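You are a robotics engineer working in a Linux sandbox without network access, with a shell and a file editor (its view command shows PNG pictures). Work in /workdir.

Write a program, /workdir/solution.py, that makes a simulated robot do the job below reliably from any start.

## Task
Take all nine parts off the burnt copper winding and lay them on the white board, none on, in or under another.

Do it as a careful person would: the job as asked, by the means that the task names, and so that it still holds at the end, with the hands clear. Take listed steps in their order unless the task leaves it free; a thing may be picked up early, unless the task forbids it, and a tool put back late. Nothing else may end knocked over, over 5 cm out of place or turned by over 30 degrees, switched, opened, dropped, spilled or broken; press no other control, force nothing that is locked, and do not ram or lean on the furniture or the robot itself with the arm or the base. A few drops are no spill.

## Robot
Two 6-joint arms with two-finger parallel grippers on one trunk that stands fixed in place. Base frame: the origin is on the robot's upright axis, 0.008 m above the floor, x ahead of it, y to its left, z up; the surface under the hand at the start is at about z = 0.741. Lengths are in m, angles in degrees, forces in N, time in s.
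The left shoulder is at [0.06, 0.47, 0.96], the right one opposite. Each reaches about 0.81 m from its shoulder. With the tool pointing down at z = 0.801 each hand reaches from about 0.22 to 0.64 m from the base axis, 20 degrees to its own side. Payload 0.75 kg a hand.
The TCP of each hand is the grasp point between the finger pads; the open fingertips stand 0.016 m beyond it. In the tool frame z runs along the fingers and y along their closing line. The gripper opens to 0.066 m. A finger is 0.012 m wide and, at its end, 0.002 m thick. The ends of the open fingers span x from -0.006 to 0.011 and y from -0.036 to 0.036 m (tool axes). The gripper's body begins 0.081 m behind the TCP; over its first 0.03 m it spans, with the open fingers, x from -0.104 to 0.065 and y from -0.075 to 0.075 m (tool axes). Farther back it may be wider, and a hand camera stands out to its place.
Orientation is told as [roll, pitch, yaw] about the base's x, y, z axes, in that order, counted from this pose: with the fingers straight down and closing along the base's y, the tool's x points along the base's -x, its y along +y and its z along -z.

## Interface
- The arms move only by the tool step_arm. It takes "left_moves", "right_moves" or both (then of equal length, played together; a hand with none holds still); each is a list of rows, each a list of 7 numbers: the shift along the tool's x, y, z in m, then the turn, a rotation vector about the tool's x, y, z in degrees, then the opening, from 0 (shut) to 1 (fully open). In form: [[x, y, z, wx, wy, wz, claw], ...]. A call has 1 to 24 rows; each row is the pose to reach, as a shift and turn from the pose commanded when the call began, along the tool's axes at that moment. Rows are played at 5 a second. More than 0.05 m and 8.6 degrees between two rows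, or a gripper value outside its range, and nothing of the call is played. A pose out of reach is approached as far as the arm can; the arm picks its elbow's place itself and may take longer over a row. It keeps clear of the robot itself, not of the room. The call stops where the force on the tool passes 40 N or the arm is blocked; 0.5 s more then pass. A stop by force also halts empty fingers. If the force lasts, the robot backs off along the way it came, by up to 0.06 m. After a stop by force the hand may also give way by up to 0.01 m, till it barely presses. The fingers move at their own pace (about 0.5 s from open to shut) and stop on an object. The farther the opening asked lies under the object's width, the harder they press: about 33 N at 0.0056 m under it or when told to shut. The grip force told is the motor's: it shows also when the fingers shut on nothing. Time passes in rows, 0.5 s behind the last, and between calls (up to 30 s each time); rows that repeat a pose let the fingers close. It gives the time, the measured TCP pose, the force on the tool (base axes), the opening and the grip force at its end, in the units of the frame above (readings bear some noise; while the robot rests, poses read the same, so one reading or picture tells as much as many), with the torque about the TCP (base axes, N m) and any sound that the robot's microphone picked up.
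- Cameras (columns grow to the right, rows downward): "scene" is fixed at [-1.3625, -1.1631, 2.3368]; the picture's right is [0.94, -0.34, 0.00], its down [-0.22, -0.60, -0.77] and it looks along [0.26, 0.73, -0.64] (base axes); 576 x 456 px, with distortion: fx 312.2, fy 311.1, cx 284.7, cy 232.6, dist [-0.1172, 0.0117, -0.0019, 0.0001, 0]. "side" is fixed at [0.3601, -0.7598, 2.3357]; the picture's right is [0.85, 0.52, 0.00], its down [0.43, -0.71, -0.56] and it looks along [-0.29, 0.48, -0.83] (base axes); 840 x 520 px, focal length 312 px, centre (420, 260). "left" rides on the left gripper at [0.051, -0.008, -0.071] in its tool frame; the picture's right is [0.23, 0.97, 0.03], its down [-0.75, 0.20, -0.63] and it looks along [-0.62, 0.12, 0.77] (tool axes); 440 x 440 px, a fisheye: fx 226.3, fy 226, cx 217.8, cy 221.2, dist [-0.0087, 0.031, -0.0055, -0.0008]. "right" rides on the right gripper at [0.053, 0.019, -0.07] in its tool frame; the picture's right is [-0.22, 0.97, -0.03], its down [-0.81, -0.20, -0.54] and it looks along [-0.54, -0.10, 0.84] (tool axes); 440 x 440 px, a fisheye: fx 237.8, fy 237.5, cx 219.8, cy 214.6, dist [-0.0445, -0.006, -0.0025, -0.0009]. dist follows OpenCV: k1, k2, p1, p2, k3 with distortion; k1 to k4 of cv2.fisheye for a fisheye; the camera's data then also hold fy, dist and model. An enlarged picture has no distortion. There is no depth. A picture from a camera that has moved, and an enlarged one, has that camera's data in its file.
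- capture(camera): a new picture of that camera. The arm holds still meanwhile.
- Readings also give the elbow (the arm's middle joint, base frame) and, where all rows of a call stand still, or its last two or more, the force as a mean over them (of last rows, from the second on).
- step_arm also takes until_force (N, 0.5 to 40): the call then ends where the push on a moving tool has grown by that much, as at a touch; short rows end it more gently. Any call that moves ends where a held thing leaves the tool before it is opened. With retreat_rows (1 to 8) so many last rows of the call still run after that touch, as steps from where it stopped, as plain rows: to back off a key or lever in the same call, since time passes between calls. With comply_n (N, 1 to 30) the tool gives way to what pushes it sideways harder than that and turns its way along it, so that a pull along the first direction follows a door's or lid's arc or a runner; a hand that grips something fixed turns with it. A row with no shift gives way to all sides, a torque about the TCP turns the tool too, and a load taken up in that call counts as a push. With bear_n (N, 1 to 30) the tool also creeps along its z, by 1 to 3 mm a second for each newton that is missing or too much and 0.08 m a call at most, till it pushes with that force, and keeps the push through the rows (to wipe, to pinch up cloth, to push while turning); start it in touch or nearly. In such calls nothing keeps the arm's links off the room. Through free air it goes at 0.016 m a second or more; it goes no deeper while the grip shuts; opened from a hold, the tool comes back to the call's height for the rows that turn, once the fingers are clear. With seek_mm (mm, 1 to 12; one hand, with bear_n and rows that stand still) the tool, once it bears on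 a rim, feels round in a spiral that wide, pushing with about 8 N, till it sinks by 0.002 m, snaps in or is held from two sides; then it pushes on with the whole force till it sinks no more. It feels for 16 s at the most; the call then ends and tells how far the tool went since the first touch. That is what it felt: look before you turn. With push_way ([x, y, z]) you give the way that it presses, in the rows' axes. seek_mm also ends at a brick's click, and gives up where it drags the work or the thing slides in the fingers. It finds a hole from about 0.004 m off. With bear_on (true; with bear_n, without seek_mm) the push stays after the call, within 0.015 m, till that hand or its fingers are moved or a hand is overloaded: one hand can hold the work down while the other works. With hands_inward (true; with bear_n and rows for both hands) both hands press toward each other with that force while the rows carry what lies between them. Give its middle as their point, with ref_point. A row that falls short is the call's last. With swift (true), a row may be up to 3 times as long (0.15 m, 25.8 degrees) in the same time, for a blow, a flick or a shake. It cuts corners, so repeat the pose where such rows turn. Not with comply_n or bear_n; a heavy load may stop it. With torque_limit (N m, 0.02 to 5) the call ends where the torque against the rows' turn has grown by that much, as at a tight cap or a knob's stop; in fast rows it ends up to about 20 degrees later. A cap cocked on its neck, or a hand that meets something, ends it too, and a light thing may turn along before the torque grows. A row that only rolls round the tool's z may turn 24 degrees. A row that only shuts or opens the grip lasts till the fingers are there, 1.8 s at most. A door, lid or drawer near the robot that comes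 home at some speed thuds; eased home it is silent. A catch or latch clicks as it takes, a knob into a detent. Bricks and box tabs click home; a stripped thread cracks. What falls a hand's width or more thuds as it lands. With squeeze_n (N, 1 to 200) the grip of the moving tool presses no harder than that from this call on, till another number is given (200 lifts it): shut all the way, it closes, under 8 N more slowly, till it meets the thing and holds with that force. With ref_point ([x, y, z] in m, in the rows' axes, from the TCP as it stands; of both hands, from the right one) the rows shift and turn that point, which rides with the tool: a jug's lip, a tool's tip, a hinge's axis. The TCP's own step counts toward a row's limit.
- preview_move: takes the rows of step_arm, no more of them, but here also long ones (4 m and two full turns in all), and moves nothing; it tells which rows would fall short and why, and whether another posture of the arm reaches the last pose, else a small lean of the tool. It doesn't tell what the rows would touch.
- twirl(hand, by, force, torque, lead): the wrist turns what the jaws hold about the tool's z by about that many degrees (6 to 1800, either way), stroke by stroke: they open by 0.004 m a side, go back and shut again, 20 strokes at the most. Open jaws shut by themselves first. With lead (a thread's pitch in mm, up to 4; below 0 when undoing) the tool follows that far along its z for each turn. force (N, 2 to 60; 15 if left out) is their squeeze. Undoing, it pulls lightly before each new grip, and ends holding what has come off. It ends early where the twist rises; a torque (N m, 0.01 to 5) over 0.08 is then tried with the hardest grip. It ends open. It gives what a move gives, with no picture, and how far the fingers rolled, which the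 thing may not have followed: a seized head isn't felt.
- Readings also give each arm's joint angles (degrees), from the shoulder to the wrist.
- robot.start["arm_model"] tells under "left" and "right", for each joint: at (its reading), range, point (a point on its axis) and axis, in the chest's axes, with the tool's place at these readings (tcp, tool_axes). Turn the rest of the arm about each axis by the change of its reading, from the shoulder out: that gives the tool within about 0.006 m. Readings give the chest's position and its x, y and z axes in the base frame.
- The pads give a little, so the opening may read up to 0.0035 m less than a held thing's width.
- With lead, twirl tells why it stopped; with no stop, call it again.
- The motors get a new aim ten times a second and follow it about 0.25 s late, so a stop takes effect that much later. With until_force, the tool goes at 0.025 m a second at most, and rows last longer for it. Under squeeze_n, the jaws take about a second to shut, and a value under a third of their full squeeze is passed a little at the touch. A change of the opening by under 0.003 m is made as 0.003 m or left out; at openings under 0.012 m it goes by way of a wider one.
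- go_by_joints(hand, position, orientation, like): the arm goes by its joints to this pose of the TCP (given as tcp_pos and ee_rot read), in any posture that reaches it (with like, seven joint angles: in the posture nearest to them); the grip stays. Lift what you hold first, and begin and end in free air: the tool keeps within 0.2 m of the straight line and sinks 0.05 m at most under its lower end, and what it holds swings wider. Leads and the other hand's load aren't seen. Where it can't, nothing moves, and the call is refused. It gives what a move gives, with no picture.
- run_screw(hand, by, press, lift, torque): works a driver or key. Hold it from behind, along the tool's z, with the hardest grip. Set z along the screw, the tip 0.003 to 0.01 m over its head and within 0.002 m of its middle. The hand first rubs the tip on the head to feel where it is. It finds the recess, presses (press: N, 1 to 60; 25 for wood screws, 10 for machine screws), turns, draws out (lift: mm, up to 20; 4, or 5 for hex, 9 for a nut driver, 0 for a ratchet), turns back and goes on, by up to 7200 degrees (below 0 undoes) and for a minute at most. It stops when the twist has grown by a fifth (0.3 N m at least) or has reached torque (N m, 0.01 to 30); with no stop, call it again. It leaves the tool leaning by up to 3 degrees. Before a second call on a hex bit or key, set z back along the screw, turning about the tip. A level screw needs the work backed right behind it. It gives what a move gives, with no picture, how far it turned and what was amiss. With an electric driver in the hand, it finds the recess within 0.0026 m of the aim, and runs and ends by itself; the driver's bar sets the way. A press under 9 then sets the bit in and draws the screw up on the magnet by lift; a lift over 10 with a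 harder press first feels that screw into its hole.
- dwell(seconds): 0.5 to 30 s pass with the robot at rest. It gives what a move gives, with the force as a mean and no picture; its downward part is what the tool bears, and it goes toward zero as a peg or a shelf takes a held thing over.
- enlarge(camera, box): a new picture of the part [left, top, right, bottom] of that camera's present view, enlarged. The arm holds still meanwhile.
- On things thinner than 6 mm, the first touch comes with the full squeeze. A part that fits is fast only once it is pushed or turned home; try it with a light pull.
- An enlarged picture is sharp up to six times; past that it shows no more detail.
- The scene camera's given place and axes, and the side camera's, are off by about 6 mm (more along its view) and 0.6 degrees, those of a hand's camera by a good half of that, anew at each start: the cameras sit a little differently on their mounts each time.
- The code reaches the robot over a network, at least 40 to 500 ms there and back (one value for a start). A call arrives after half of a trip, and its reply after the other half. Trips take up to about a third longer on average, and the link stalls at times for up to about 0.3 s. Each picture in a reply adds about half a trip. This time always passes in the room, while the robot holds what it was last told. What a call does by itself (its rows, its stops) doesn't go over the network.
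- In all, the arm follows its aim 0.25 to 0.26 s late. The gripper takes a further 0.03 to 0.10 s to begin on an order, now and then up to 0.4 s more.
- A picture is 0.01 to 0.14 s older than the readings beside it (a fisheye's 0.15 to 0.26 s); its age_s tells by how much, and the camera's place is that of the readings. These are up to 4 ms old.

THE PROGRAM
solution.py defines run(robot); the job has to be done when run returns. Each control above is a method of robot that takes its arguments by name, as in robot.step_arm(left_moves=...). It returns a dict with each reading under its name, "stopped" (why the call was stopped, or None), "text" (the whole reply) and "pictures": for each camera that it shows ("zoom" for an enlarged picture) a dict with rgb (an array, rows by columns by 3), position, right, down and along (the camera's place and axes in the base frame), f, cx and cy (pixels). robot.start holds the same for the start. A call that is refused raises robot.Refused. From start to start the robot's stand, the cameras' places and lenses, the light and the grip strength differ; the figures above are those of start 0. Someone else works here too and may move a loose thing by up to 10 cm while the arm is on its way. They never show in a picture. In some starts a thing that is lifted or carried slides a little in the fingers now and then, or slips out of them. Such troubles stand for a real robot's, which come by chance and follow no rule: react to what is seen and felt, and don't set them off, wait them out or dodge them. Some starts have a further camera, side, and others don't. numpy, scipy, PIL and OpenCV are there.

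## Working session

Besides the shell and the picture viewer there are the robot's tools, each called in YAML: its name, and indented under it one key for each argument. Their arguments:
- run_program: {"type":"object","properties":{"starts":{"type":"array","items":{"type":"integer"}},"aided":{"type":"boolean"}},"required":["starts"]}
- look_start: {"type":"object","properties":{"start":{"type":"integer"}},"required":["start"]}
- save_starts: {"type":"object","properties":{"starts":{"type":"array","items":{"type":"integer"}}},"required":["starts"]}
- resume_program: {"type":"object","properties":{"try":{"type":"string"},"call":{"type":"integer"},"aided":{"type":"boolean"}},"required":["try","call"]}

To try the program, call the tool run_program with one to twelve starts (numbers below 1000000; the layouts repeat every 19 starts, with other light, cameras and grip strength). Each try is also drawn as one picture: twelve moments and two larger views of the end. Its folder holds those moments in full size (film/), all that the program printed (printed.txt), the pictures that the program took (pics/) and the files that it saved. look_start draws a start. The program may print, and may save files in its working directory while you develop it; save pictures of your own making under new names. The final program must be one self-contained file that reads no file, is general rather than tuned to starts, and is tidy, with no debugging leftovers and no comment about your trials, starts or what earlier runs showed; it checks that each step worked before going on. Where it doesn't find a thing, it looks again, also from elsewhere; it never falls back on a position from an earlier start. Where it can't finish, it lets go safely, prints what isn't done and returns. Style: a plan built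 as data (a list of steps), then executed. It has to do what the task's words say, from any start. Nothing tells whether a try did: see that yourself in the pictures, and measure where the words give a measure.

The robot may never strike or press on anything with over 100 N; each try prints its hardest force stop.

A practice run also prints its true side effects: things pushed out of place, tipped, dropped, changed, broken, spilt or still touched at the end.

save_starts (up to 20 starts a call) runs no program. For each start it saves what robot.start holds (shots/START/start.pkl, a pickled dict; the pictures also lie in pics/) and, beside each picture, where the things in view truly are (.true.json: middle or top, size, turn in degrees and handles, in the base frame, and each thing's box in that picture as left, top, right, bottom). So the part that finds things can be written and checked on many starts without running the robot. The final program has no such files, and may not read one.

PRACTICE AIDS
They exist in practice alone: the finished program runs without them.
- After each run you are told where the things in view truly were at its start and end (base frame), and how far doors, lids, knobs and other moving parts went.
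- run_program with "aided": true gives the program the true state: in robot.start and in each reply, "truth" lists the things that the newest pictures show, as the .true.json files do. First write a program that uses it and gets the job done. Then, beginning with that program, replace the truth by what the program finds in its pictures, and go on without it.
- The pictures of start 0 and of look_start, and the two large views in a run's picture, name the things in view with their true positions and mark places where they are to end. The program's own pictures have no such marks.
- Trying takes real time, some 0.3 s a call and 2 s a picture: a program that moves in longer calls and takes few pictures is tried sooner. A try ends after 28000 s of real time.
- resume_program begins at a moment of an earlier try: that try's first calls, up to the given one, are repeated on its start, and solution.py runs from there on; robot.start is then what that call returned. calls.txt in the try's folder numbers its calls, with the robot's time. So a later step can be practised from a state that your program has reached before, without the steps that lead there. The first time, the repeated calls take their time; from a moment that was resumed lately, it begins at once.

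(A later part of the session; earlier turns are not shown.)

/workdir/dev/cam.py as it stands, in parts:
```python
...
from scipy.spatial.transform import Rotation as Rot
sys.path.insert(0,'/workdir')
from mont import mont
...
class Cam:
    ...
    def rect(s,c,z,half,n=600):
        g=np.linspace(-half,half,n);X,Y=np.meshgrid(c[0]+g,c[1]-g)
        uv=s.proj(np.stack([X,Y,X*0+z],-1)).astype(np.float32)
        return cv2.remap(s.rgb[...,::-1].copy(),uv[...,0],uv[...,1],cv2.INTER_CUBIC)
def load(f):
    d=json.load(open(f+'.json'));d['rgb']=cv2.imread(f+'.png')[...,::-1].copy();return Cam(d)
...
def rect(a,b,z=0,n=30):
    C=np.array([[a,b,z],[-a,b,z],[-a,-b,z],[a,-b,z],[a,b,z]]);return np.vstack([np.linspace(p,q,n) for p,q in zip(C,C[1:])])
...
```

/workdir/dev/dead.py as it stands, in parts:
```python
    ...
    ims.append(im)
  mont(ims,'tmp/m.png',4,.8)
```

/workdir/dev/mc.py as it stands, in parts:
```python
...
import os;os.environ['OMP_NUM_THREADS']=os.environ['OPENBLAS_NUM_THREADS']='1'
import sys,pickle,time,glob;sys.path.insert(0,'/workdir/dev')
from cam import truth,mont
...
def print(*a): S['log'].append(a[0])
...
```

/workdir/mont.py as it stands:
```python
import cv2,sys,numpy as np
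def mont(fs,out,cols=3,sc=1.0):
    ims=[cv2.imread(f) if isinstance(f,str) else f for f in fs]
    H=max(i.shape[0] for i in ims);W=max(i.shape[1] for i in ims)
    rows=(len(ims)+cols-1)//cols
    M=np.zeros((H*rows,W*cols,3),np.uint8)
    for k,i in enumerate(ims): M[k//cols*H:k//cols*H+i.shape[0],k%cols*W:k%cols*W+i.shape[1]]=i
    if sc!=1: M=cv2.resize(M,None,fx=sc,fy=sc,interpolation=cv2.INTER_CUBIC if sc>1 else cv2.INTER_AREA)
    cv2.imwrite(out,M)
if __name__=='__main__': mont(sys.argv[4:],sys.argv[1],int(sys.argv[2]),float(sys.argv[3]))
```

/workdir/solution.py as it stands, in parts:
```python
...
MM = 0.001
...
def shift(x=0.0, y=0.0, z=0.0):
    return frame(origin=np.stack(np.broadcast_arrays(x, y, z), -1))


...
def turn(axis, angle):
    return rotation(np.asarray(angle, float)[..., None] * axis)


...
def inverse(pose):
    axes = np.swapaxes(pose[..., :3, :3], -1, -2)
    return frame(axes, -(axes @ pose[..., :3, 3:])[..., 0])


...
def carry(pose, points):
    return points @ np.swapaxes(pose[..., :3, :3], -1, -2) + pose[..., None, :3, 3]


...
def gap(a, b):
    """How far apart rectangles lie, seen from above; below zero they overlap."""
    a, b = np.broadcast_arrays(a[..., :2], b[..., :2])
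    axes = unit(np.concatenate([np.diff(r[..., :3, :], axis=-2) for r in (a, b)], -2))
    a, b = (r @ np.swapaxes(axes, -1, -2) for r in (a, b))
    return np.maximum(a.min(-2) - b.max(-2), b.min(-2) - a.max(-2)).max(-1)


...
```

run_program:
  starts: [4010,32929,76972,150466,209064,286737,380218,494067,589258,722221,836337,950405]

```text
start 4010: the program ran to its end; ended at 824 s after 403 calls; force stops 0; side effects: none; picture: runs/014_start4010/film.png
truly, at the start (base frame, m): white board top [0.465, -0.253, 0.746], turned -92.0 degrees; lower burnt coil middle [0.5, 0.162, 0.837], turned 58.0 degrees; lower burnt coil middle [0.423, 0.166, 0.837], turned 118.0 degrees; lower burnt coil middle [0.383, 0.101, 0.837], turned 178.0 degrees; lower burnt coil middle [0.418, 0.033, 0.837], turned -122.0 degrees; lower burnt coil middle [0.495, 0.03, 0.837], turned -62.0 degrees; upper burnt coil middle [0.462, 0.164, 0.85], turned 88.0 degrees; upper burnt coil middle [0.403, 0.133, 0.85], turned 148.0 degrees; upper burnt coil middle [0.4, 0.067, 0.85], turned -152.0 degrees; upper burnt coil middle [0.456, 0.032, 0.85], turned -92.0 degrees; blue plug middle [0.303, 0.351, 0.743], turned 177.0 degrees; green plug middle [0.343, 0.35, 0.743], turned 177.0 degrees; red plug middle [0.383, 0.348, 0.743], turned 177.0 degrees; black plug middle [0.423, 0.347, 0.743], turned 177.0 degrees; yellow plug middle [0.463, 0.345, 0.743], turned 177.0 degrees
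truly, at the end (base frame, m): white board top [0.465, -0.253, 0.746], turned -92.0 degrees; lower burnt coil middle [0.455, -0.309, 0.751], turned -4.0 degrees; lower burnt coil middle [0.461, -0.221, 0.751], turned -3.0 degrees; lower burnt coil middle [0.607, -0.137, 0.751], turned 0.0 degrees; lower burnt coil middle [0.341, -0.16, 0.763], turned -92.0 degrees; lower burnt coil middle [0.331, -0.37, 0.751], turned -95.0 degrees; upper burnt coil middle [0.591, -0.224, 0.753], turned -2.0 degrees; upper burnt coil middle [0.443, -0.392, 0.753], turned -1.0 degrees; upper burnt coil middle [0.588, -0.314, 0.753], turned 2.0 degrees; upper burnt coil middle [0.587, -0.399, 0.753], turned -3.0 degrees
While trying to tidy the board: the fingers shut to 0 mm, which is not the wire of the upper coil from 150 degrees.
All nine coils lie apart on the board.

start 32929: the program ran to its end; ended at 780 s after 403 calls; force stops 0; side effects: none; picture: runs/014_start32929/film.png
truly, at the start (base frame, m): white board top [0.439, -0.179, 0.75], turned -84.0 degrees; lower burnt coil middle [0.414, 0.234, 0.837], turned 66.0 degrees; lower burnt coil middle [0.342, 0.226, 0.837], turned 126.0 degrees; lower burnt coil middle [0.312, 0.16, 0.837], turned -174.0 degrees; lower burnt coil middle [0.354, 0.101, 0.837], turned -114.0 degrees; lower burnt coil middle [0.427, 0.108, 0.837], turned -54.0 degrees; upper burnt coil middle [0.378, 0.23, 0.849], turned 96.0 degrees; upper burnt coil middle [0.327, 0.193, 0.849], turned 156.0 degrees; upper burnt coil middle [0.333, 0.13, 0.849], turned -144.0 degrees; upper burnt coil middle [0.391, 0.104, 0.849], turned -84.0 degrees; yellow plug middle [0.353, 0.412, 0.747], turned -175.0 degrees; black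 plug middle [0.314, 0.408, 0.747], turned -175.0 degrees; red plug middle [0.274, 0.404, 0.747], turned -175.0 degrees; green plug middle [0.234, 0.4, 0.747], turned -175.0 degrees; blue plug middle [0.194, 0.396, 0.747], turned -175.0 degrees
truly, at the end (base frame, m): white board top [0.439, -0.179, 0.75], turned -84.0 degrees; lower burnt coil middle [0.579, -0.144, 0.755], turned 10.0 degrees; lower burnt coil middle [0.464, -0.157, 0.755], turned 6.0 degrees; lower burnt coil middle [0.326, -0.25, 0.755], turned 4.0 degrees; lower burnt coil middle [0.324, -0.126, 0.755], turned 95.0 degrees; lower burnt coil middle [0.312, -0.332, 0.755], turned -174.0 degrees; upper burnt coil middle [0.452, -0.241, 0.757], turned -173.0 degrees; upper burnt coil middle [0.44, -0.323, 0.757], turned -175.0 degrees; upper burnt coil middle [0.581, -0.228, 0.757], turned 6.0 degrees; upper burnt coil middle [0.569, -0.308, 0.755], turned 6.0 degrees; black plug middle [0.314, 0.408, 0.747], turned -175.0 degrees; yellow plug middle [0.353, 0.412, 0.747], turned -175.0 degrees; red plug middle [0.274, 0.404, 0.747], turned -175.0 degrees; green plug middle [0.234, 0.4, 0.747], turned -175.0 degrees
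While trying to tidy the board: the fingers shut to 0 mm, which is not the wire of the upper coil from 210 degrees.
All nine coils lie apart on the board.

start 76972: the program ran to its end; ended at 840 s after 418 calls; force stops 0; side effects: none; picture: runs/014_start76972/film.png
truly, at the start (base frame, m): white board top [0.385, -0.113, 0.754], turned -92.0 degrees; lower burnt coil middle [0.421, 0.302, 0.847], turned 58.0 degrees; lower burnt coil middle [0.343, 0.306, 0.847], turned 118.0 degrees; lower burnt coil middle [0.302, 0.24, 0.847], turned 178.0 degrees; lower burnt coil middle [0.338, 0.172, 0.847], turned -122.0 degrees; lower burnt coil middle [0.415, 0.169, 0.847], turned -62.0 degrees; upper burnt coil middle [0.382, 0.304, 0.86], turned 88.0 degrees; upper burnt coil middle [0.323, 0.273, 0.86], turned 148.0 degrees; upper burnt coil middle [0.32, 0.206, 0.86], turned -152.0 degrees; upper burnt coil middle [0.377, 0.17, 0.86], turned -92.0 degrees; yellow plug middle [0.383, 0.484, 0.751], turned 177.0 degrees; black plug middle [0.343, 0.486, 0.751], turned 177.0 degrees; red plug middle [0.303, 0.488, 0.751], turned 177.0 degrees; green plug middle [0.263, 0.489, 0.751], turned 177.0 degrees; blue plug middle [0.223, 0.491, 0.751], turned 177.0 degrees
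truly, at the end (base frame, m): white board top [0.385, -0.113, 0.754], turned -92.0 degrees; lower burnt coil middle [0.544, -0.071, 0.759], turned 87.0 degrees; lower burnt coil middle [0.438, -0.08, 0.759], turned 178.0 degrees; lower burnt coil middle [0.318, -0.079, 0.759], turned 178.0 degrees; lower burnt coil middle [0.401, 0.017, 0.759], turned 175.0 degrees; lower burnt coil middle [0.247, -0.232, 0.759], turned -93.0 degrees; upper burnt coil middle [0.369, -0.165, 0.759], turned -1.0 degrees; upper burnt coil middle [0.361, -0.249, 0.762], turned -1.0 degrees; upper burnt coil middle [0.513, -0.173, 0.759], turned -2.0 degrees; upper burnt coil middle [0.51, -0.256, 0.759], turned -2.0 degrees
While trying to tidy the board: stopped in row 24 (right hand): the held thing left the tool; the commanded pose is now the measured one.
All nine coils lie apart on the board.

start 150466: the program ran to its end; ended at 840 s after 385 calls; force stops 0; side effects: none; picture: runs/014_start150466/film.png
truly, at the start (base frame, m): white board top [0.357, -0.14, 0.747], turned -93.0 degrees; lower burnt coil middle [0.394, 0.268, 0.827], turned 57.0 degrees; lower burnt coil middle [0.326, 0.272, 0.827], turned 117.0 degrees; lower burnt coil middle [0.289, 0.215, 0.827], turned 177.0 degrees; lower burnt coil middle [0.32, 0.154, 0.827], turned -123.0 degrees; lower burnt coil middle [0.387, 0.15, 0.827], turned -63.0 degrees; upper burnt coil middle [0.36, 0.27, 0.839], turned 87.0 degrees; upper burnt coil middle [0.308, 0.243, 0.839], turned 147.0 degrees; upper burnt coil middle [0.304, 0.185, 0.839], turned -153.0 degrees; upper burnt coil middle [0.353, 0.152, 0.839], turned -93.0 degrees; yellow plug middle [0.365, 0.458, 0.744],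 turned 176.0 degrees; black plug middle [0.325, 0.46, 0.744], turned 176.0 degrees; red plug middle [0.285, 0.463, 0.744], turned 176.0 degrees; green plug middle [0.245, 0.465, 0.744], turned 176.0 degrees; blue plug middle [0.205, 0.467, 0.744], turned 176.0 degrees
truly, at the end (base frame, m): white board top [0.357, -0.14, 0.747], turned -93.0 degrees; lower burnt coil middle [0.502, -0.125, 0.751], turned 176.0 degrees; lower burnt coil middle [0.396, -0.128, 0.751], turned -5.0 degrees; lower burnt coil middle [0.509, -0.039, 0.751], turned 175.0 degrees; lower burnt coil middle [0.269, -0.061, 0.751], turned 87.0 degrees; lower burnt coil middle [0.253, -0.264, 0.751], turned -92.0 degrees; upper burnt coil middle [0.368, -0.205, 0.751], turned -2.0 degrees; upper burnt coil middle [0.358, -0.28, 0.754], turned 178.0 degrees; upper burnt coil middle [0.495, -0.206, 0.751], turned -2.0 degrees; upper burnt coil middle [0.483, -0.287, 0.754], turned -1.0 degrees; black plug middle [0.325, 0.46, 0.744], turned 176.0 degrees; red plug middle [0.285, 0.463, 0.744], turned 176.0 degrees; yellow plug middle [0.365, 0.458, 0.744], turned 176.0 degrees; green plug middle [0.245, 0.465, 0.744], turned 176.0 degrees
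All nine coils lie apart on the board.

start 209064: the program ran to its end; ended at 855 s after 405 calls; force stops 0; side effects: none; picture: runs/014_start209064/film.png
truly, at the start (base frame, m): white board top [0.446, -0.218, 0.757], turned -93.0 degrees; lower burnt coil middle [0.487, 0.193, 0.843], turned 57.0 degrees; lower burnt coil middle [0.415, 0.198, 0.843], turned 117.0 degrees; lower burnt coil middle [0.375, 0.137, 0.843], turned 177.0 degrees; lower burnt coil middle [0.407, 0.073, 0.843], turned -123.0 degrees; lower burnt coil middle [0.479, 0.068, 0.843], turned -63.0 degrees; upper burnt coil middle [0.451, 0.195, 0.856], turned 87.0 degrees; upper burnt coil middle [0.395, 0.168, 0.856], turned 147.0 degrees; upper burnt coil middle [0.391, 0.105, 0.856], turned -153.0 degrees; upper burnt coil middle [0.443, 0.071, 0.856], turned -93.0 degrees; red plug middle [0.376, 0.385, 0.754], turned 176.0 degrees; green plug middle [0.336, 0.387, 0.754], turned 176.0 degrees; black plug middle [0.416, 0.382, 0.754], turned 176.0 degrees; blue plug middle [0.296, 0.39, 0.754], turned 176.0 degrees; yellow plug middle [0.456, 0.38, 0.754], turned 176.0 degrees
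truly, at the end (base frame, m): white board top [0.446, -0.218, 0.757], turned -93.0 degrees; lower burnt coil middle [0.592, -0.199, 0.762], turned -4.0 degrees; lower burnt coil middle [0.481, -0.186, 0.762], turned -4.0 degrees; lower burnt coil middle [0.311, -0.263, 0.762], turned -4.0 degrees; lower burnt coil middle [0.318, -0.141, 0.762], turned 86.0 degrees; lower burnt coil middle [0.304, -0.348, 0.762], turned 174.0 degrees; upper burnt coil middle [0.429, -0.28, 0.765], turned 0.0 degrees; upper burnt coil middle [0.573, -0.277, 0.765], turned -4.0 degrees; upper burnt coil middle [0.425, -0.358, 0.765], turned -4.0 degrees; upper burnt coil middle [0.568, -0.361, 0.762], turned -3.0 degrees; green plug middle [0.336, 0.387, 0.754], turned 176.0 degrees; blue plug middle [0.296, 0.39, 0.754], turned 176.0 degrees; red plug middle [0.376, 0.385, 0.754], turned 176.0 degrees; black plug middle [0.416, 0.382, 0.754], turned 176.0 degrees; yellow plug middle [0.456, 0.38, 0.754], turned 176.0 degrees
While trying to tidy the board: the upper coil from 150 degrees is no longer where it was.
While trying to check the board: not all coils were seen to lie well, so the board needs another look.
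All nine coils lie apart on the board.

start 286737: the program ran to its end; ended at 736 s after 376 calls; force stops 0; side effects: none; picture: runs/014_start286737/film.png
truly, at the start (base frame, m): white board top [0.419, -0.069, 0.741], turned -86.0 degrees; lower burnt coil middle [0.406, 0.344, 0.827], turned 64.0 degrees; lower burnt coil middle [0.333, 0.339, 0.827], turned 124.0 degrees; lower burnt coil middle [0.301, 0.274, 0.827], turned -176.0 degrees; lower burnt coil middle [0.342, 0.214, 0.827], turned -116.0 degrees; lower burnt coil middle [0.414, 0.219, 0.827], turned -56.0 degrees; upper burnt coil middle [0.369, 0.342, 0.84], turned 94.0 degrees; upper burnt coil middle [0.317, 0.307, 0.84], turned 154.0 degrees; upper burnt coil middle [0.322, 0.244, 0.84], turned -146.0 degrees; upper burnt coil middle [0.378, 0.216, 0.84], turned -86.0 degrees; wing nut middle [0.309, -0.608, 0.893], turned -86.0 degrees; pump inlet cover middle [0.314, -0.678, 0.897], turned -86.0 degrees; yellow plug middle [0.35, 0.525, 0.738], turned -176.0 degrees; black plug middle [0.31, 0.522, 0.738], turned -176.0 degrees; red plug middle [0.27, 0.519, 0.738], turned -176.0 degrees; green plug middle [0.231, 0.516, 0.738], turned -176.0 degrees
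truly, at the end (base frame, m): white board top [0.419, -0.069, 0.741], turned -86.0 degrees; lower burnt coil middle [0.284, -0.215, 0.746], turned -177.0 degrees; lower burnt coil middle [0.411, -0.046, 0.746], turned 3.0 degrees; lower burnt coil middle [0.284, -0.132, 0.746], turned -174.0 degrees; lower burnt coil middle [0.283, 0.012, 0.746], turned 94.0 degrees; lower burnt coil middle [0.519, -0.036, 0.746], turned -178.0 degrees; upper burnt coil middle [0.413, -0.13, 0.746], turned 4.0 degrees; upper burnt coil middle [0.545, -0.119, 0.746], turned -176.0 degrees; upper burnt coil middle [0.411, -0.209, 0.746], turned -176.0 degrees; upper burnt coil middle [0.555, -0.199, 0.748], turned -179.0 degrees; black plug middle [0.31, 0.522, 0.738], turned -176.0 degrees; yellow plug middle [0.35, 0.525, 0.738], turned -176.0 degrees; red plug middle [0.27, 0.519, 0.738], turned -176.0 degrees; green plug middle [0.231, 0.516, 0.738], turned -176.0 degrees
All nine coils lie apart on the board.

start 380218: the program ran to its end; ended at 810 s after 417 calls; force stops 0; side effects: none; picture: runs/014_start380218/film.png
truly, at the start (base frame, m): white board top [0.436, -0.095, 0.742], turned -89.0 degrees; lower burnt coil middle [0.441, 0.318, 0.828], turned 61.0 degrees; lower burnt coil middle [0.369, 0.316, 0.828], turned 121.0 degrees; lower burnt coil middle [0.334, 0.252, 0.828], turned -179.0 degrees; lower burnt coil middle [0.372, 0.19, 0.828], turned -119.0 degrees; lower burnt coil middle [0.445, 0.192, 0.828], turned -59.0 degrees; upper burnt coil middle [0.405, 0.317, 0.841], turned 91.0 degrees; upper burnt coil middle [0.352, 0.284, 0.841], turned 151.0 degrees; upper burnt coil middle [0.353, 0.221, 0.841], turned -149.0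 degrees; upper burnt coil middle [0.408, 0.191, 0.841], turned -89.0 degrees; yellow plug middle [0.394, 0.501, 0.739], turned -179.0 degrees; black plug middle [0.354, 0.5, 0.739], turned -179.0 degrees; red plug middle [0.314, 0.499, 0.739], turned -179.0 degrees; green plug middle [0.275, 0.498, 0.739], turned -179.0 degrees; blue plug middle [0.235, 0.497, 0.739], turned -179.0 degrees
truly, at the end (base frame, m): white board top [0.436, -0.095, 0.742], turned -89.0 degrees; lower burnt coil middle [0.29, -0.236, 0.747], turned -179.0 degrees; lower burnt coil middle [0.449, -0.075, 0.747], turned 2.0 degrees; lower burnt coil middle [0.3, -0.151, 0.747], turned 179.0 degrees; lower burnt coil middle [0.302, -0.003, 0.747], turned 91.0 degrees; lower burnt coil middle [0.573, -0.06, 0.747], turned -178.0 degrees; upper burnt coil middle [0.426, -0.156, 0.747], turned 0.0 degrees; upper burnt coil middle [0.569, -0.147, 0.749], turned -3.0 degrees; upper burnt coil middle [0.418, -0.235, 0.747], turned -178.0 degrees; upper burnt coil middle [0.562, -0.229, 0.749], turned 177.0 degrees; red plug middle [0.314, 0.499, 0.739], turned -179.0 degrees; black plug middle [0.354, 0.5, 0.739], turned -179.0 degrees; yellow plug middle [0.394, 0.501, 0.739], turned -179.0 degrees
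While trying to tidy the board: the upper coil from 270 degrees is no longer where it was.
While trying to tidy the board: the upper coil from 150 degrees is no longer where it was.
All nine coils lie apart on the board.

start 494067: the program ran to its end; ended at 773 s after 398 calls; force stops 0; side effects: none; picture: runs/014_start494067/film.png
truly, at the start (base frame, m): white board top [0.405, -0.159, 0.749], turned -91.0 degrees; lower burnt coil middle [0.428, 0.25, 0.831], turned 59.0 degrees; lower burnt coil middle [0.359, 0.251, 0.831], turned 119.0 degrees; lower burnt coil middle [0.324, 0.193, 0.831], turned 179.0 degrees; lower burnt coil middle [0.357, 0.133, 0.831], turned -121.0 degrees; lower burnt coil middle [0.425, 0.131, 0.831], turned -61.0 degrees; upper burnt coil middle [0.394, 0.251, 0.843], turned 89.0 degrees; upper burnt coil middle [0.341, 0.222, 0.843], turned 149.0 degrees; upper burnt coil middle [0.34, 0.163, 0.843], turned -151.0 degrees; upper burnt coil middle [0.391, 0.132, 0.843], turned -91.0 degrees; black plug middle [0.352, 0.439, 0.746], turned 178.0 degrees; red plug middle [0.312, 0.44, 0.746], turned 178.0 degrees; yellow plug middle [0.392, 0.438, 0.746], turned 178.0 degrees; green plug middle [0.272, 0.441, 0.746], turned 178.0 degrees; blue plug middle [0.232, 0.442, 0.746], turned 178.0 degrees
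truly, at the end (base frame, m): white board top [0.405, -0.159, 0.749], turned -91.0 degrees; lower burnt coil middle [0.532, -0.145, 0.754], turned 178.0 degrees; lower burnt coil middle [0.425, -0.141, 0.754], turned -3.0 degrees; lower burnt coil middle [0.289, -0.219, 0.754], turned 176.0 degrees; lower burnt coil middle [0.298, -0.088, 0.754], turned 89.0 degrees; lower burnt coil middle [0.26, -0.295, 0.754], turned 179.0 degrees; upper burnt coil middle [0.412, -0.218, 0.754], turned -1.0 degrees; upper burnt coil middle [0.387, -0.3, 0.756], turned 177.0 degrees; upper burnt coil middle [0.542, -0.223, 0.754], turned -1.0 degrees; upper burnt coil middle [0.518, -0.299, 0.754], turned -1.0 degrees; red plug middle [0.312, 0.44, 0.746], turned 178.0 degrees; black plug middle [0.352, 0.439, 0.746], turned 178.0 degrees; green plug middle [0.272, 0.441, 0.746], turned 178.0 degrees; yellow plug middle [0.392, 0.438, 0.746], turned 178.0 degrees; blue plug middle [0.232, 0.442, 0.746], turned 178.0 degrees
All nine coils lie apart on the board.

start 589258: the program ran to its end; ended at 1021 s after 509 calls; force stops 0; side effects: none; picture: runs/014_start589258/film.png
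truly, at the start (base frame, m): white board top [0.434, -0.184, 0.758], turned -92.0 degrees; lower burnt coil middle [0.463, 0.23, 0.848], turned 58.0 degrees; lower burnt coil middle [0.388, 0.233, 0.848], turned 118.0 degrees; lower burnt coil middle [0.349, 0.169, 0.848], turned 178.0 degrees; lower burnt coil middle [0.384, 0.103, 0.848], turned -122.0 degrees; lower burnt coil middle [0.459, 0.101, 0.848], turned -62.0 degrees; upper burnt coil middle [0.426, 0.232, 0.861], turned 88.0 degrees; upper burnt coil middle [0.368, 0.201, 0.861], turned 148.0 degrees; upper burnt coil middle [0.366, 0.136, 0.861], turned -152.0 degrees; upper burnt coil middle [0.422, 0.102, 0.861], turned -92.0 degrees; red plug middle [0.345, 0.416, 0.755], turned 178.0 degrees; black plug middle [0.385, 0.415, 0.755], turned 178.0 degrees; green plug middle [0.305, 0.417, 0.755], turned 178.0 degrees; yellow plug middle [0.425, 0.414, 0.755], turned 178.0 degrees; blue plug middle [0.265, 0.418, 0.755], turned 178.0 degrees
truly, at the end (base frame, m): white board top [0.434, -0.184, 0.758], turned -92.0 degrees; lower burnt coil middle [0.319, -0.231, 0.763], turned 178.0 degrees; lower burnt coil middle [0.597, -0.142, 0.763], turned 89.0 degrees; lower burnt coil middle [0.442, -0.245, 0.785], turned 0.0 degrees; lower burnt coil middle [0.342, -0.091, 0.763], turned 86.0 degrees; lower burnt coil middle [0.289, -0.315, 0.763], turned 178.0 degrees; upper burnt coil middle [0.484, -0.086, 0.766], turned -75.0 degrees; upper burnt coil middle [0.42, -0.326, 0.766], turned 177.0 degrees; upper burnt coil middle [0.56, -0.242, 0.766], turned -1.0 degrees; upper burnt coil middle [0.561, -0.329, 0.763], turned -1.0 degrees
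While trying to tidy the board: the lower coil from 180 degrees has touched down early.
While trying to tidy the board: the upper coil from 90 degrees is no longer where it was.
All nine coils lie apart on the board.

start 722221: the program ran to its end; ended at 714 s after 390 calls; force stops 0; side effects: none; picture: runs/014_start722221/film.png
truly, at the start (base frame, m): white board top [0.418, -0.319, 0.758], turned -96.0 degrees; lower burnt coil middle [0.48, 0.092, 0.847], turned 54.0 degrees; lower burnt coil middle [0.405, 0.1, 0.847], turned 114.0 degrees; lower burnt coil middle [0.361, 0.039, 0.847], turned 174.0 degrees; lower burnt coil middle [0.391, -0.029, 0.847], turned -126.0 degrees; lower burnt coil middle [0.466, -0.037, 0.847], turned -66.0 degrees; upper burnt coil middle [0.442, 0.096, 0.86], turned 84.0 degrees; upper burnt coil middle [0.383, 0.07, 0.86], turned 144.0 degrees; upper burnt coil middle [0.376, 0.005, 0.86], turned -156.0 degrees; upper burnt coil middle [0.428, -0.033, 0.86], turned -96.0 degrees; green plug middle [0.337, 0.291, 0.755], turned 173.0 degrees; red plug middle [0.377, 0.286, 0.755], turned 173.0 degrees; blue plug middle [0.297, 0.295, 0.755], turned 173.0 degrees; black plug middle [0.416, 0.282, 0.755], turned 173.0 degrees; yellow plug middle [0.456, 0.278, 0.755], turned 173.0 degrees
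truly, at the end (base frame, m): white board top [0.418, -0.319, 0.758], turned -96.0 degrees; lower burnt coil middle [0.563, -0.306, 0.784], turned 169.0 degrees; lower burnt coil middle [0.45, -0.293, 0.763], turned -4.0 degrees; lower burnt coil middle [0.553, -0.218, 0.784], turned 175.0 degrees; lower burnt coil middle [0.315, -0.231, 0.774], turned 99.0 degrees; lower burnt coil middle [0.278, -0.423, 0.774], turned -96.0 degrees; upper burnt coil middle [0.397, -0.375, 0.763], turned 173.0 degrees; upper burnt coil middle [0.393, -0.459, 0.763], turned -7.0 degrees; upper burnt coil middle [0.537, -0.389, 0.765], turned -8.0 degrees; upper burnt coil middle [0.53, -0.471, 0.765], turned -6.0 degrees
While trying to tidy the board: stopped in row 6 (right hand): the held thing left the tool; the commanded pose is now the measured one.
While trying to tidy the board: the lower coil from 180 degrees is no longer where it was.
All nine coils lie apart on the board.

start 836337: the program ran to its end; ended at 748 s after 398 calls; force stops 0; side effects: none; picture: runs/014_start836337/film.png
truly, at the start (base frame, m): white board top [0.456, -0.213, 0.756], turned -89.0 degrees; lower burnt coil middle [0.469, 0.206, 0.851], turned 61.0 degrees; lower burnt coil middle [0.39, 0.205, 0.851], turned 121.0 degrees; lower burnt coil middle [0.352, 0.136, 0.851], turned -179.0 degrees; lower burnt coil middle [0.392, 0.068, 0.851], turned -119.0 degrees; lower burnt coil middle [0.471, 0.069, 0.851], turned -59.0 degrees; upper burnt coil middle [0.43, 0.206, 0.865], turned 91.0 degrees; upper burnt coil middle [0.371, 0.17, 0.865], turned 151.0 degrees; upper burnt coil middle [0.372, 0.102, 0.865], turned -149.0 degrees; upper burnt coil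 middle [0.432, 0.069, 0.865], turned -89.0 degrees; blue plug middle [0.261, 0.381, 0.753], turned -179.0 degrees; green plug middle [0.301, 0.382, 0.753], turned -179.0 degrees; red plug middle [0.341, 0.383, 0.753], turned -179.0 degrees; black plug middle [0.381, 0.383, 0.753], turned -179.0 degrees
truly, at the end (base frame, m): white board top [0.456, -0.213, 0.756], turned -89.0 degrees; lower burnt coil middle [0.444, -0.264, 0.762], turned -179.0 degrees; lower burnt coil middle [0.451, -0.175, 0.762], turned -179.0 degrees; lower burnt coil middle [0.598, -0.087, 0.762], turned 2.0 degrees; lower burnt coil middle [0.318, -0.118, 0.762], turned 91.0 degrees; lower burnt coil middle [0.301, -0.335, 0.762], turned -89.0 degrees; upper burnt coil middle [0.583, -0.175, 0.764], turned 1.0 degrees; upper burnt coil middle [0.418, -0.35, 0.764], turned 1.0 degrees; upper burnt coil middle [0.58, -0.261, 0.764], turned 1.0 degrees; upper burnt coil middle [0.573, -0.346, 0.762], turned 1.0 degrees; red plug middle [0.341, 0.383, 0.753], turned -179.0 degrees; green plug middle [0.301, 0.382, 0.753], turned -179.0 degrees; black plug middle [0.381, 0.383, 0.753], turned -179.0 degrees; blue plug middle [0.261, 0.381, 0.753], turned -179.0 degrees; yellow plug middle [0.421, 0.384, 0.753], turned -179.0 degrees
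All nine coils lie apart on the board.

start 950405: the program ran to its end; ended at 831 s after 425 calls; force stops 0; side effects: none; picture: runs/014_start950405/film.png
truly, at the start (base frame, m): white board top [0.52, -0.239, 0.745], turned -87.0 degrees; lower burnt coil middle [0.519, 0.18, 0.84], turned 63.0 degrees; lower burnt coil middle [0.44, 0.176, 0.84], turned 123.0 degrees; lower burnt coil middle [0.404, 0.105, 0.84], turned -177.0 degrees; lower burnt coil middle [0.447, 0.039, 0.84], turned -117.0 degrees; lower burnt coil middle [0.526, 0.043, 0.84], turned -57.0 degrees; upper burnt coil middle [0.479, 0.178, 0.854], turned 93.0 degrees; upper burnt coil middle [0.422, 0.14, 0.854], turned 153.0 degrees; upper burnt coil middle [0.425, 0.072, 0.854], turned -147.0 degrees; upper burnt coil middle [0.486, 0.04, 0.854], turned -87.0 degrees; red plug middle [0.385, 0.351, 0.742], turned -178.0 degrees; black plug middle [0.424, 0.353, 0.742], turned -178.0 degrees; green plug middle [0.345, 0.349, 0.742], turned -178.0 degrees; yellow plug middle [0.464, 0.355, 0.742], turned -178.0 degrees; blue plug middle [0.305, 0.347, 0.742], turned -178.0 degrees
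truly, at the end (base frame, m): white board top [0.52, -0.239, 0.745], turned -87.0 degrees; lower burnt coil middle [0.65, -0.198, 0.751], turned 4.0 degrees; lower burnt coil middle [0.523, -0.198, 0.751], turned 3.0 degrees; lower burnt coil middle [0.617, -0.105, 0.751], turned 3.0 degrees; lower burnt coil middle [0.39, -0.158, 0.763], turned -88.0 degrees; lower burnt coil middle [0.388, -0.366, 0.751], turned -87.0 degrees; upper burnt coil middle [0.499, -0.288, 0.753], turned 3.0 degrees; upper burnt coil middle [0.514, -0.378, 0.753], turned -175.0 degrees; upper burnt coil middle [0.645, -0.287, 0.753], turned 2.0 degrees; upper burnt coil middle [0.653, -0.37, 0.753], turned 2.0 degrees; green plug middle [0.345, 0.349, 0.742], turned -178.0 degrees; blue plug middle [0.305, 0.347, 0.742], turned -178.0 degrees; red plug middle [0.385, 0.351, 0.742], turned -178.0 degrees; black plug middle [0.424, 0.353, 0.742], turned -178.0 degrees; yellow plug middle [0.464, 0.355, 0.742], turned -178.0 degrees
All nine coils lie apart on the board.
```

```bash
cd /workdir && cat > dev/verify14.py <<'EOF'
import sys,glob,os;sys.path.insert(0,'/workdir');sys.path.insert(0,'/workdir/dev')
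from solution import *
from cam import load,mont
# board x y z yaw, height of a seated upper coil's middle; five lower then four upper coils: x y z yaw
D={4010:"465 -253 746 -92 850;455 -309 751 -4;461 -221 751 -3;607 -137 751 0;341 -160 763 -92;331 -370 751 -95;591 -224 753 -2;443 -392 753 -1;588 -314 753 2;587 -399 753 -3",
32929:"439 -179 750 -84 849;579 -144 755 10;464 -157 755 6;326 -250 755 4;324 -126 755 95;312 -332 755 -174;452 -241 757 -173;440 -323 757 -175;581 -228 757 6;569 -308 755 6",
76972:"385 -113 754 -92 860;544 -71 759 87;438 -80 759 178;318 -79 759 178;401 17 759 175;247 -232 759 -93;369 -165 759 -1;361 -249 762 -1;513 -173 759 -2;510 -256 759 -2",
150466:"357 -140 747 -93 839;502 -125 751 176;396 -128 751 -5;509 -39 751 175;269 -61 751 87;253 -264 751 -92;368 -205 751 -2;358 -280 754 178;495 -206 751 -2;483 -287 754 -1",
209064:"446 -218 757 -93 856;592 -199 762 -4;481 -186 762 -4;311 -263 762 -4;318 -141 762 86;304 -348 762 174;429 -280 765 0;573 -277 765 -4;425 -358 765 -4;568 -361 762 -3",
286737:"419 -69 741 -86 840;284 -215 746 -177;411 -46 746 3;284 -132 746 -174;283 12 746 94;519 -36 746 -178;413 -130 746 4;545 -119 746 -176;411 -209 746 -176;555 -199 748 -179",
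380218:"436 -95 742 -89 841;290 -236 747 -179;449 -75 747 2;300 -151 747 179;302 -3 747 91;573 -60 747 -178;426 -156 747 0;569 -147 749 -3;418 -235 747 -178;562 -229 749 177",
494067:"405 -159 749 -91 843;532 -145 754 178;425 -141 754 -3;289 -219 754 176;298 -88 754 89;260 -295 754 179;412 -218 754 -1;387 -300 756 177;542 -223 754 -1;518 -299 754 -1",
589258:"434 -184 758 -92 861;319 -231 763 178;597 -142 763 89;442 -245 785 0;342 -91 763 86;289 -315 763 178;484 -86 766 -75;420 -326 766 177;560 -242 766 -1;561 -329 763 -1",
722221:"418 -319 758 -96 860;563 -306 784 169;450 -293 763 -4;553 -218 784 175;315 -231 774 99;278 -423 774 -96;397 -375 763 173;393 -459 763 -7;537 -389 765 -8;530 -471 765 -6",
836337:"456 -213 756 -89 865;444 -264 762 -179;451 -175 762 -179;598 -87 762 2;318 -118 762 91;301 -335 762 -89;583 -175 764 1;418 -350 764 1;580 -261 764 1;573 -346 762 1",
950405:"520 -239 745 -87 854;650 -198 751 4;523 -198 751 3;617 -105 751 3;390 -158 763 -88;388 -366 751 -87;499 -288 753 3;514 -378 753 -175;645 -287 753 2;653 -370 753 2"}
ims=[]
for s,t in D.items():
    B,*C=[np.array(r.split(),float) for r in t.split(';')];k=(B[4]-B[2]+9)/118;O=[]
    for i,c in enumerate(C):
        l,w=np.array((.110,.072) if i<5 else (.130,.067))*k/2
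        O.append(carry(shift(*c[:2]*MM)@turn(Z,c[3]),np.array([[-l,-w,0],[-l,w,0],[l,w,0],[l,-w,0]])))
    board=shift(*B[:2]*MM)@turn(Z,B[3]+90)
    print(s,'least gap %.0f mm'%(1000*min(gap(a,b) for i,a in enumerate(O) for b in O[:i])),'least edge margin %.0f mm'%(1000*((.21,.19)-np.abs(carry(inverse(board),np.vstack(O))[:,:2])).min()))
    fs=sorted(glob.glob(f'runs/014_start{s}/pics/*.png'),key=lambda f:int(os.path.basename(f).split('_')[0]))[-3:]
    R=[load(f[:-4]).rect(B[:2]*MM,B[2]*MM,.26,400) for f in fs]
    im=max(R,key=lambda r:(r[60:340,50:350].min(2)>110).sum());cv2.putText(im,str(s),(5,18),0,.6,(0,255,255),2);ims.append(im)
mont(ims,'tmp/m.png',4)
EOF
python dev/verify14.py; grep -n -i "left the tool" -B3 -A3 runs/014_start76972/calls.txt | cut -c1-200; head -3 runs/014_start4010/calls.txt | cut -c1-200
```

```text
4010 least gap 14 mm least edge margin 14 mm
32929 least gap 10 mm least edge margin 14 mm
76972 least gap 13 mm least edge margin 12 mm
150466 least gap 11 mm least edge margin 13 mm
209064 least gap 7 mm least edge margin 14 mm
286737 least gap 7 mm least edge margin 14 mm
380218 least gap 11 mm least edge margin 11 mm
494067 least gap 11 mm least edge margin 15 mm
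589258 least gap 4 mm least edge margin 13 mm
722221 least gap 6 mm least edge margin 13 mm
836337 least gap 12 mm least edge margin 10 mm
950405 least gap 8 mm least edge margin 15 mm
1 3.3 s step_arm
2 5.4 s step_arm
3 5.6 s capture
```

View /workdir/tmp/m.png

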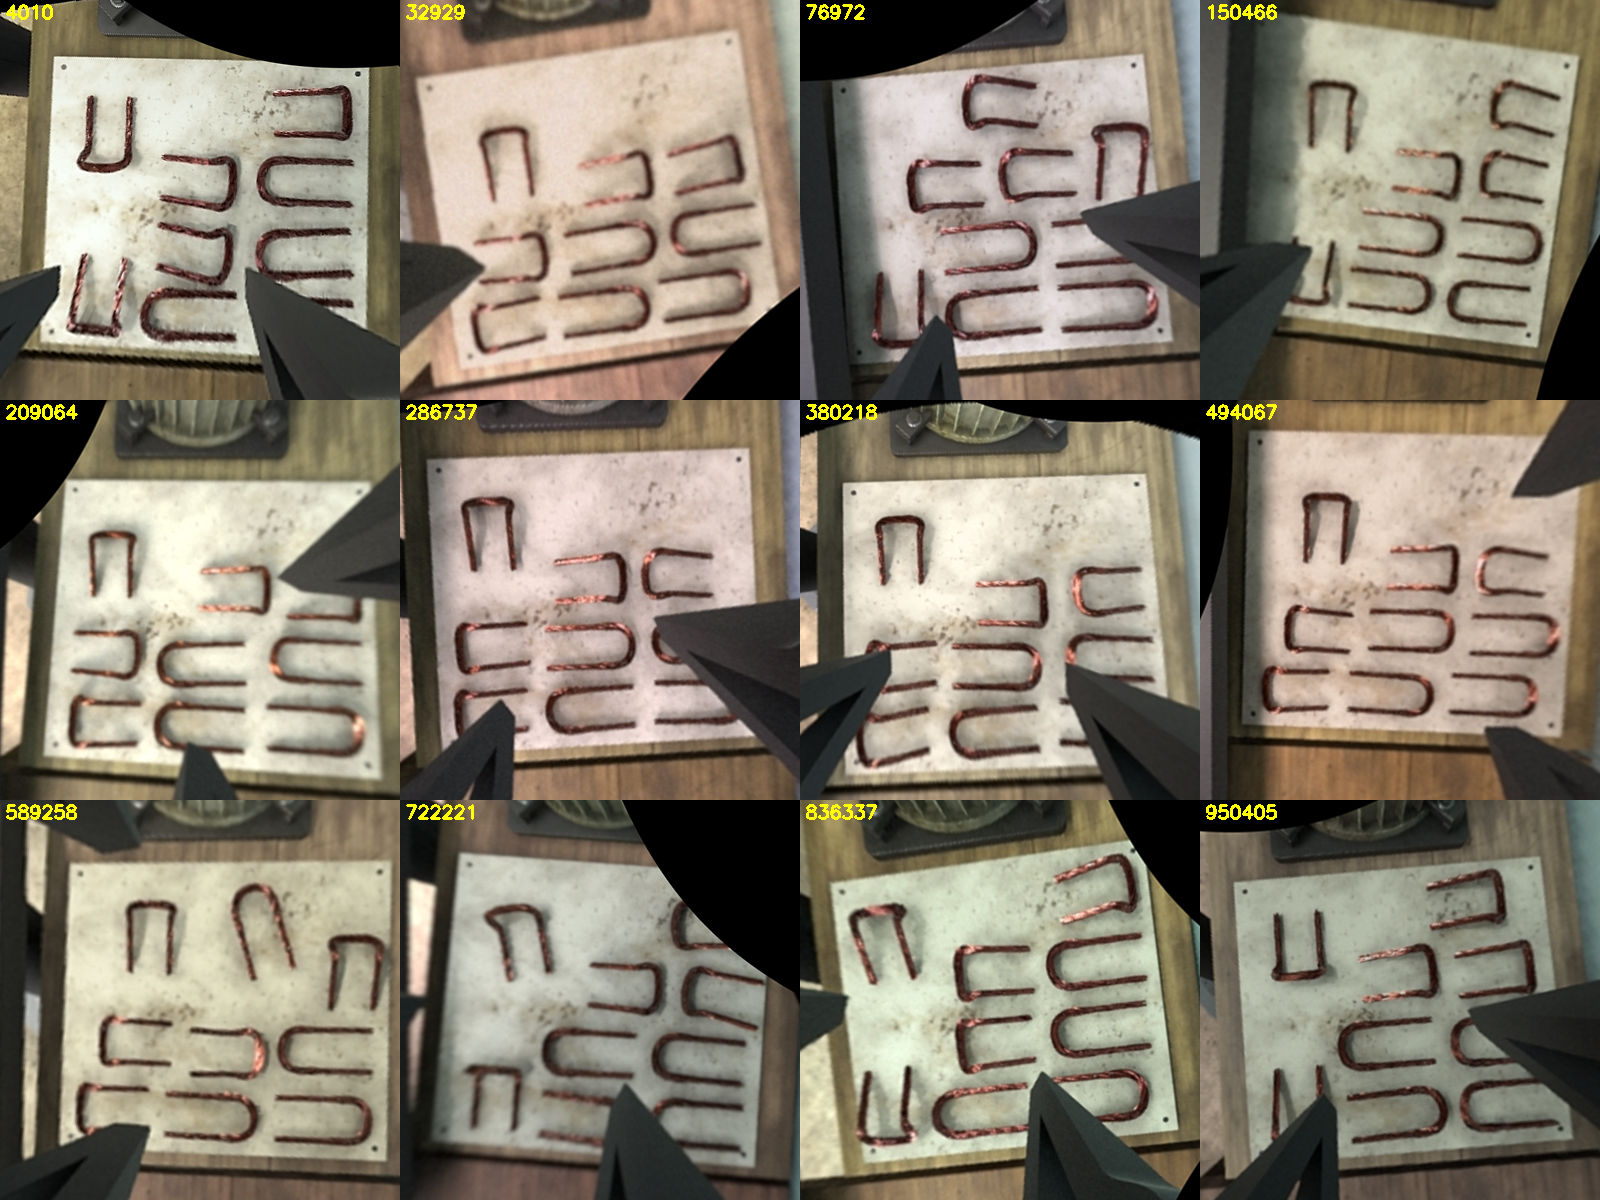

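```bash
cd /workdir && cat > dev/seq.py <<'EOF'
import sys,glob,os;sys.path.insert(0,'/workdir/dev')
from cam import load,mont,cv2,np
ims=[]
for a in sys.argv[2:]:
    s,x,y,z,lo,n=map(int,a.split(':'))
    fs=[f for f in sorted(glob.glob(f'runs/{sys.argv[1]}_start{s}/pics/*.png')) if int(os.path.basename(f).split('_')[0])>=lo][:n]
    for f in fs:
        im=load(f[:-4]).rect((x/1000,y/1000),z/1000,.25,200);cv2.putText(im,f'{s} {os.path.basename(f)[:5]}',(3,14),0,.45,(0,255,255),1);ims.append(im)
mont(ims,'tmp/m.png',8)
EOF
python dev/seq.py 014 4010:465:-253:746:132:8 32929:439:-179:750:88:8; for s in 76972 589258; do ls runs/014_start$s/pics/*.png | xargs -n1 basename | cut -c1-5 | tr '\n' ' '; echo; done
```

```text
000_l 000_r 000_s 000_s 004_l 006_l 009_l 013_r 015_r 018_r 022_l 025_l 029_r 031_r 034_r 038_r 041_r 044_r 048_l 050_l 053_l 055_l 058_l 068_l 079_r 081_r 083_r 094_r 096_r 099_r 109_r 116_r 118_r 122_l 131_l 140_r 143_r 145_r 154_r 162_r 165_r 168_l 177_l 187_r 190_r 192_r 200_r 202_r 208_r 211_r 214_l 223_l 232_r 235_r 237_r 246_r 255_r 257_r 260_l 271_l 281_r 283_r 285_r 294_r 302_r 304_r 307_l 317_l 325_r 328_r 330_r 338_r 345_r 347_r 350_l 357_l 367_r 369_r 371_r 380_r 387_r 389_r 392_l 402_l 411_r 413_r 415_r 426_r 432_r 434_r 437_l 447_l 455_l 457_l 461_r 463_r 467_r 
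000_l 000_r 000_s 004_l 006_l 009_l 013_r 015_r 019_r 022_r 024_r 028_r 031_r 035_l 037_l 040_l 044_l 048_l 058_l 068_r 071_r 073_r 083_r 092_r 095_r 098_l 107_l 117_r 119_r 121_r 131_r 138_r 141_r 144_l 154_l 164_r 166_r 168_r 176_r 183_r 186_r 189_l 198_l 207_r 209_r 211_r 220_r 228_r 230_r 234_l 241_l 251_r 253_r 256_r 266_r 273_r 275_r 278_l 289_l 298_r 300_r 303_r 312_r 318_r 320_r 324_l 331_l 340_r 342_r 344_r 353_r 360_r 362_r 365_l 373_l 382_r 384_r 386_r 396_r 398_r 404_r 406_r 408_r 417_r 423_r 425_r 427_r 433_r 436_r 443_r 445_r 447_r 455_r 464_r 466_r 468_r 470_r 473_r 475_r 478_r 483_l 488_r 492_r 499_r 507_r 509_r 511_r 522_r 529_r 531_r 534_l 542_l 553_r 555_r 557_r 559_r 562_r 
```

View /workdir/tmp/m.png

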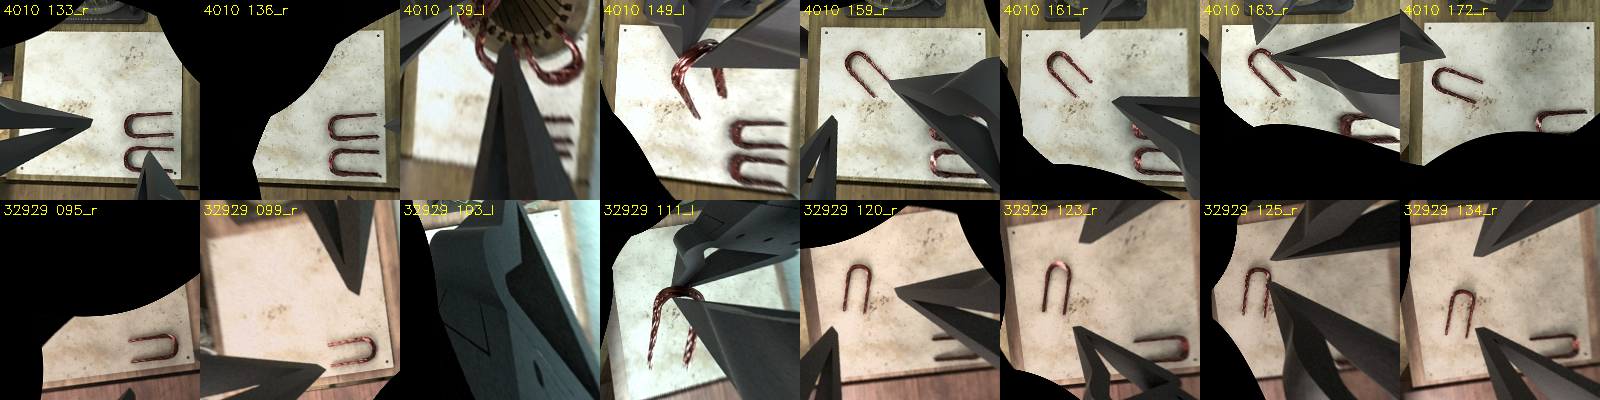

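```bash
cd /workdir && python dev/seq.py 014 76972:385:-113:754:187:8 589258:434:-184:758:382:32
```

```text
(no output)
```

View /workdir/tmp/m.png

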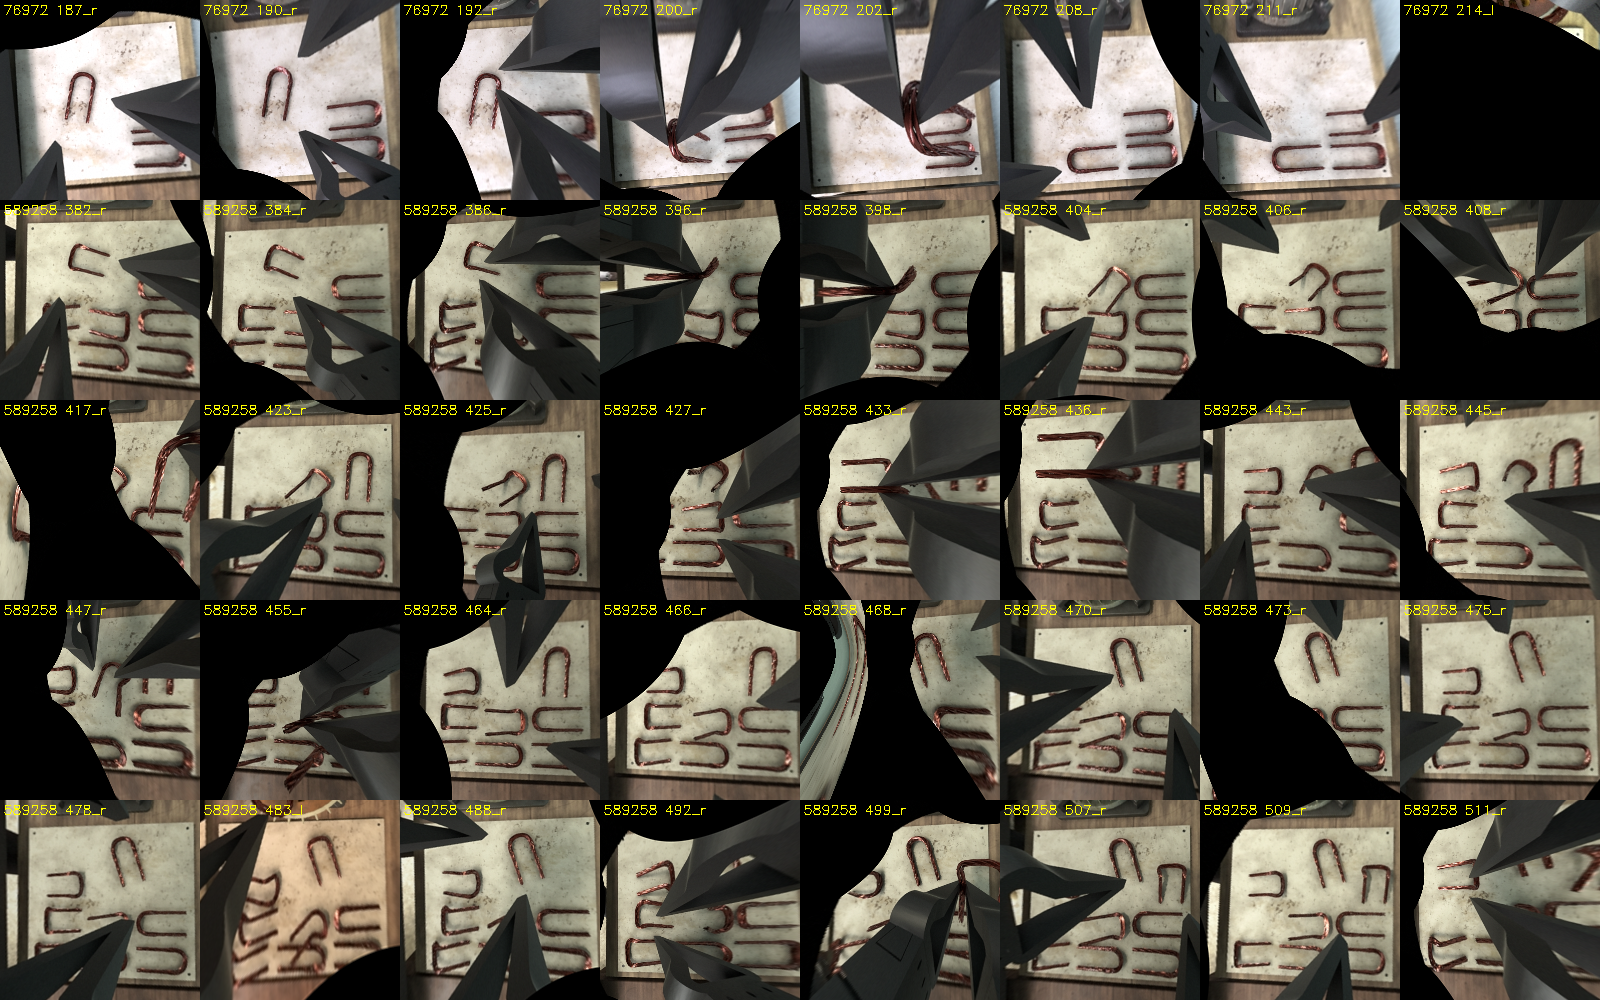

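```bash
cd /workdir && cmp solution.py runs/014_start950405/solution.py && echo same && grep -n "^import\|^from" solution.py && wc -l solution.py
```

```text
same
9:from collections import namedtuple
10:from dataclasses import dataclass, replace
11:from itertools import product
13:import cv2
14:import numpy as np
15:from scipy.interpolate import PchipInterpolator
16:from scipy.spatial import cKDTree
17:from scipy.spatial.transform import Rotation
1702 solution.py
```

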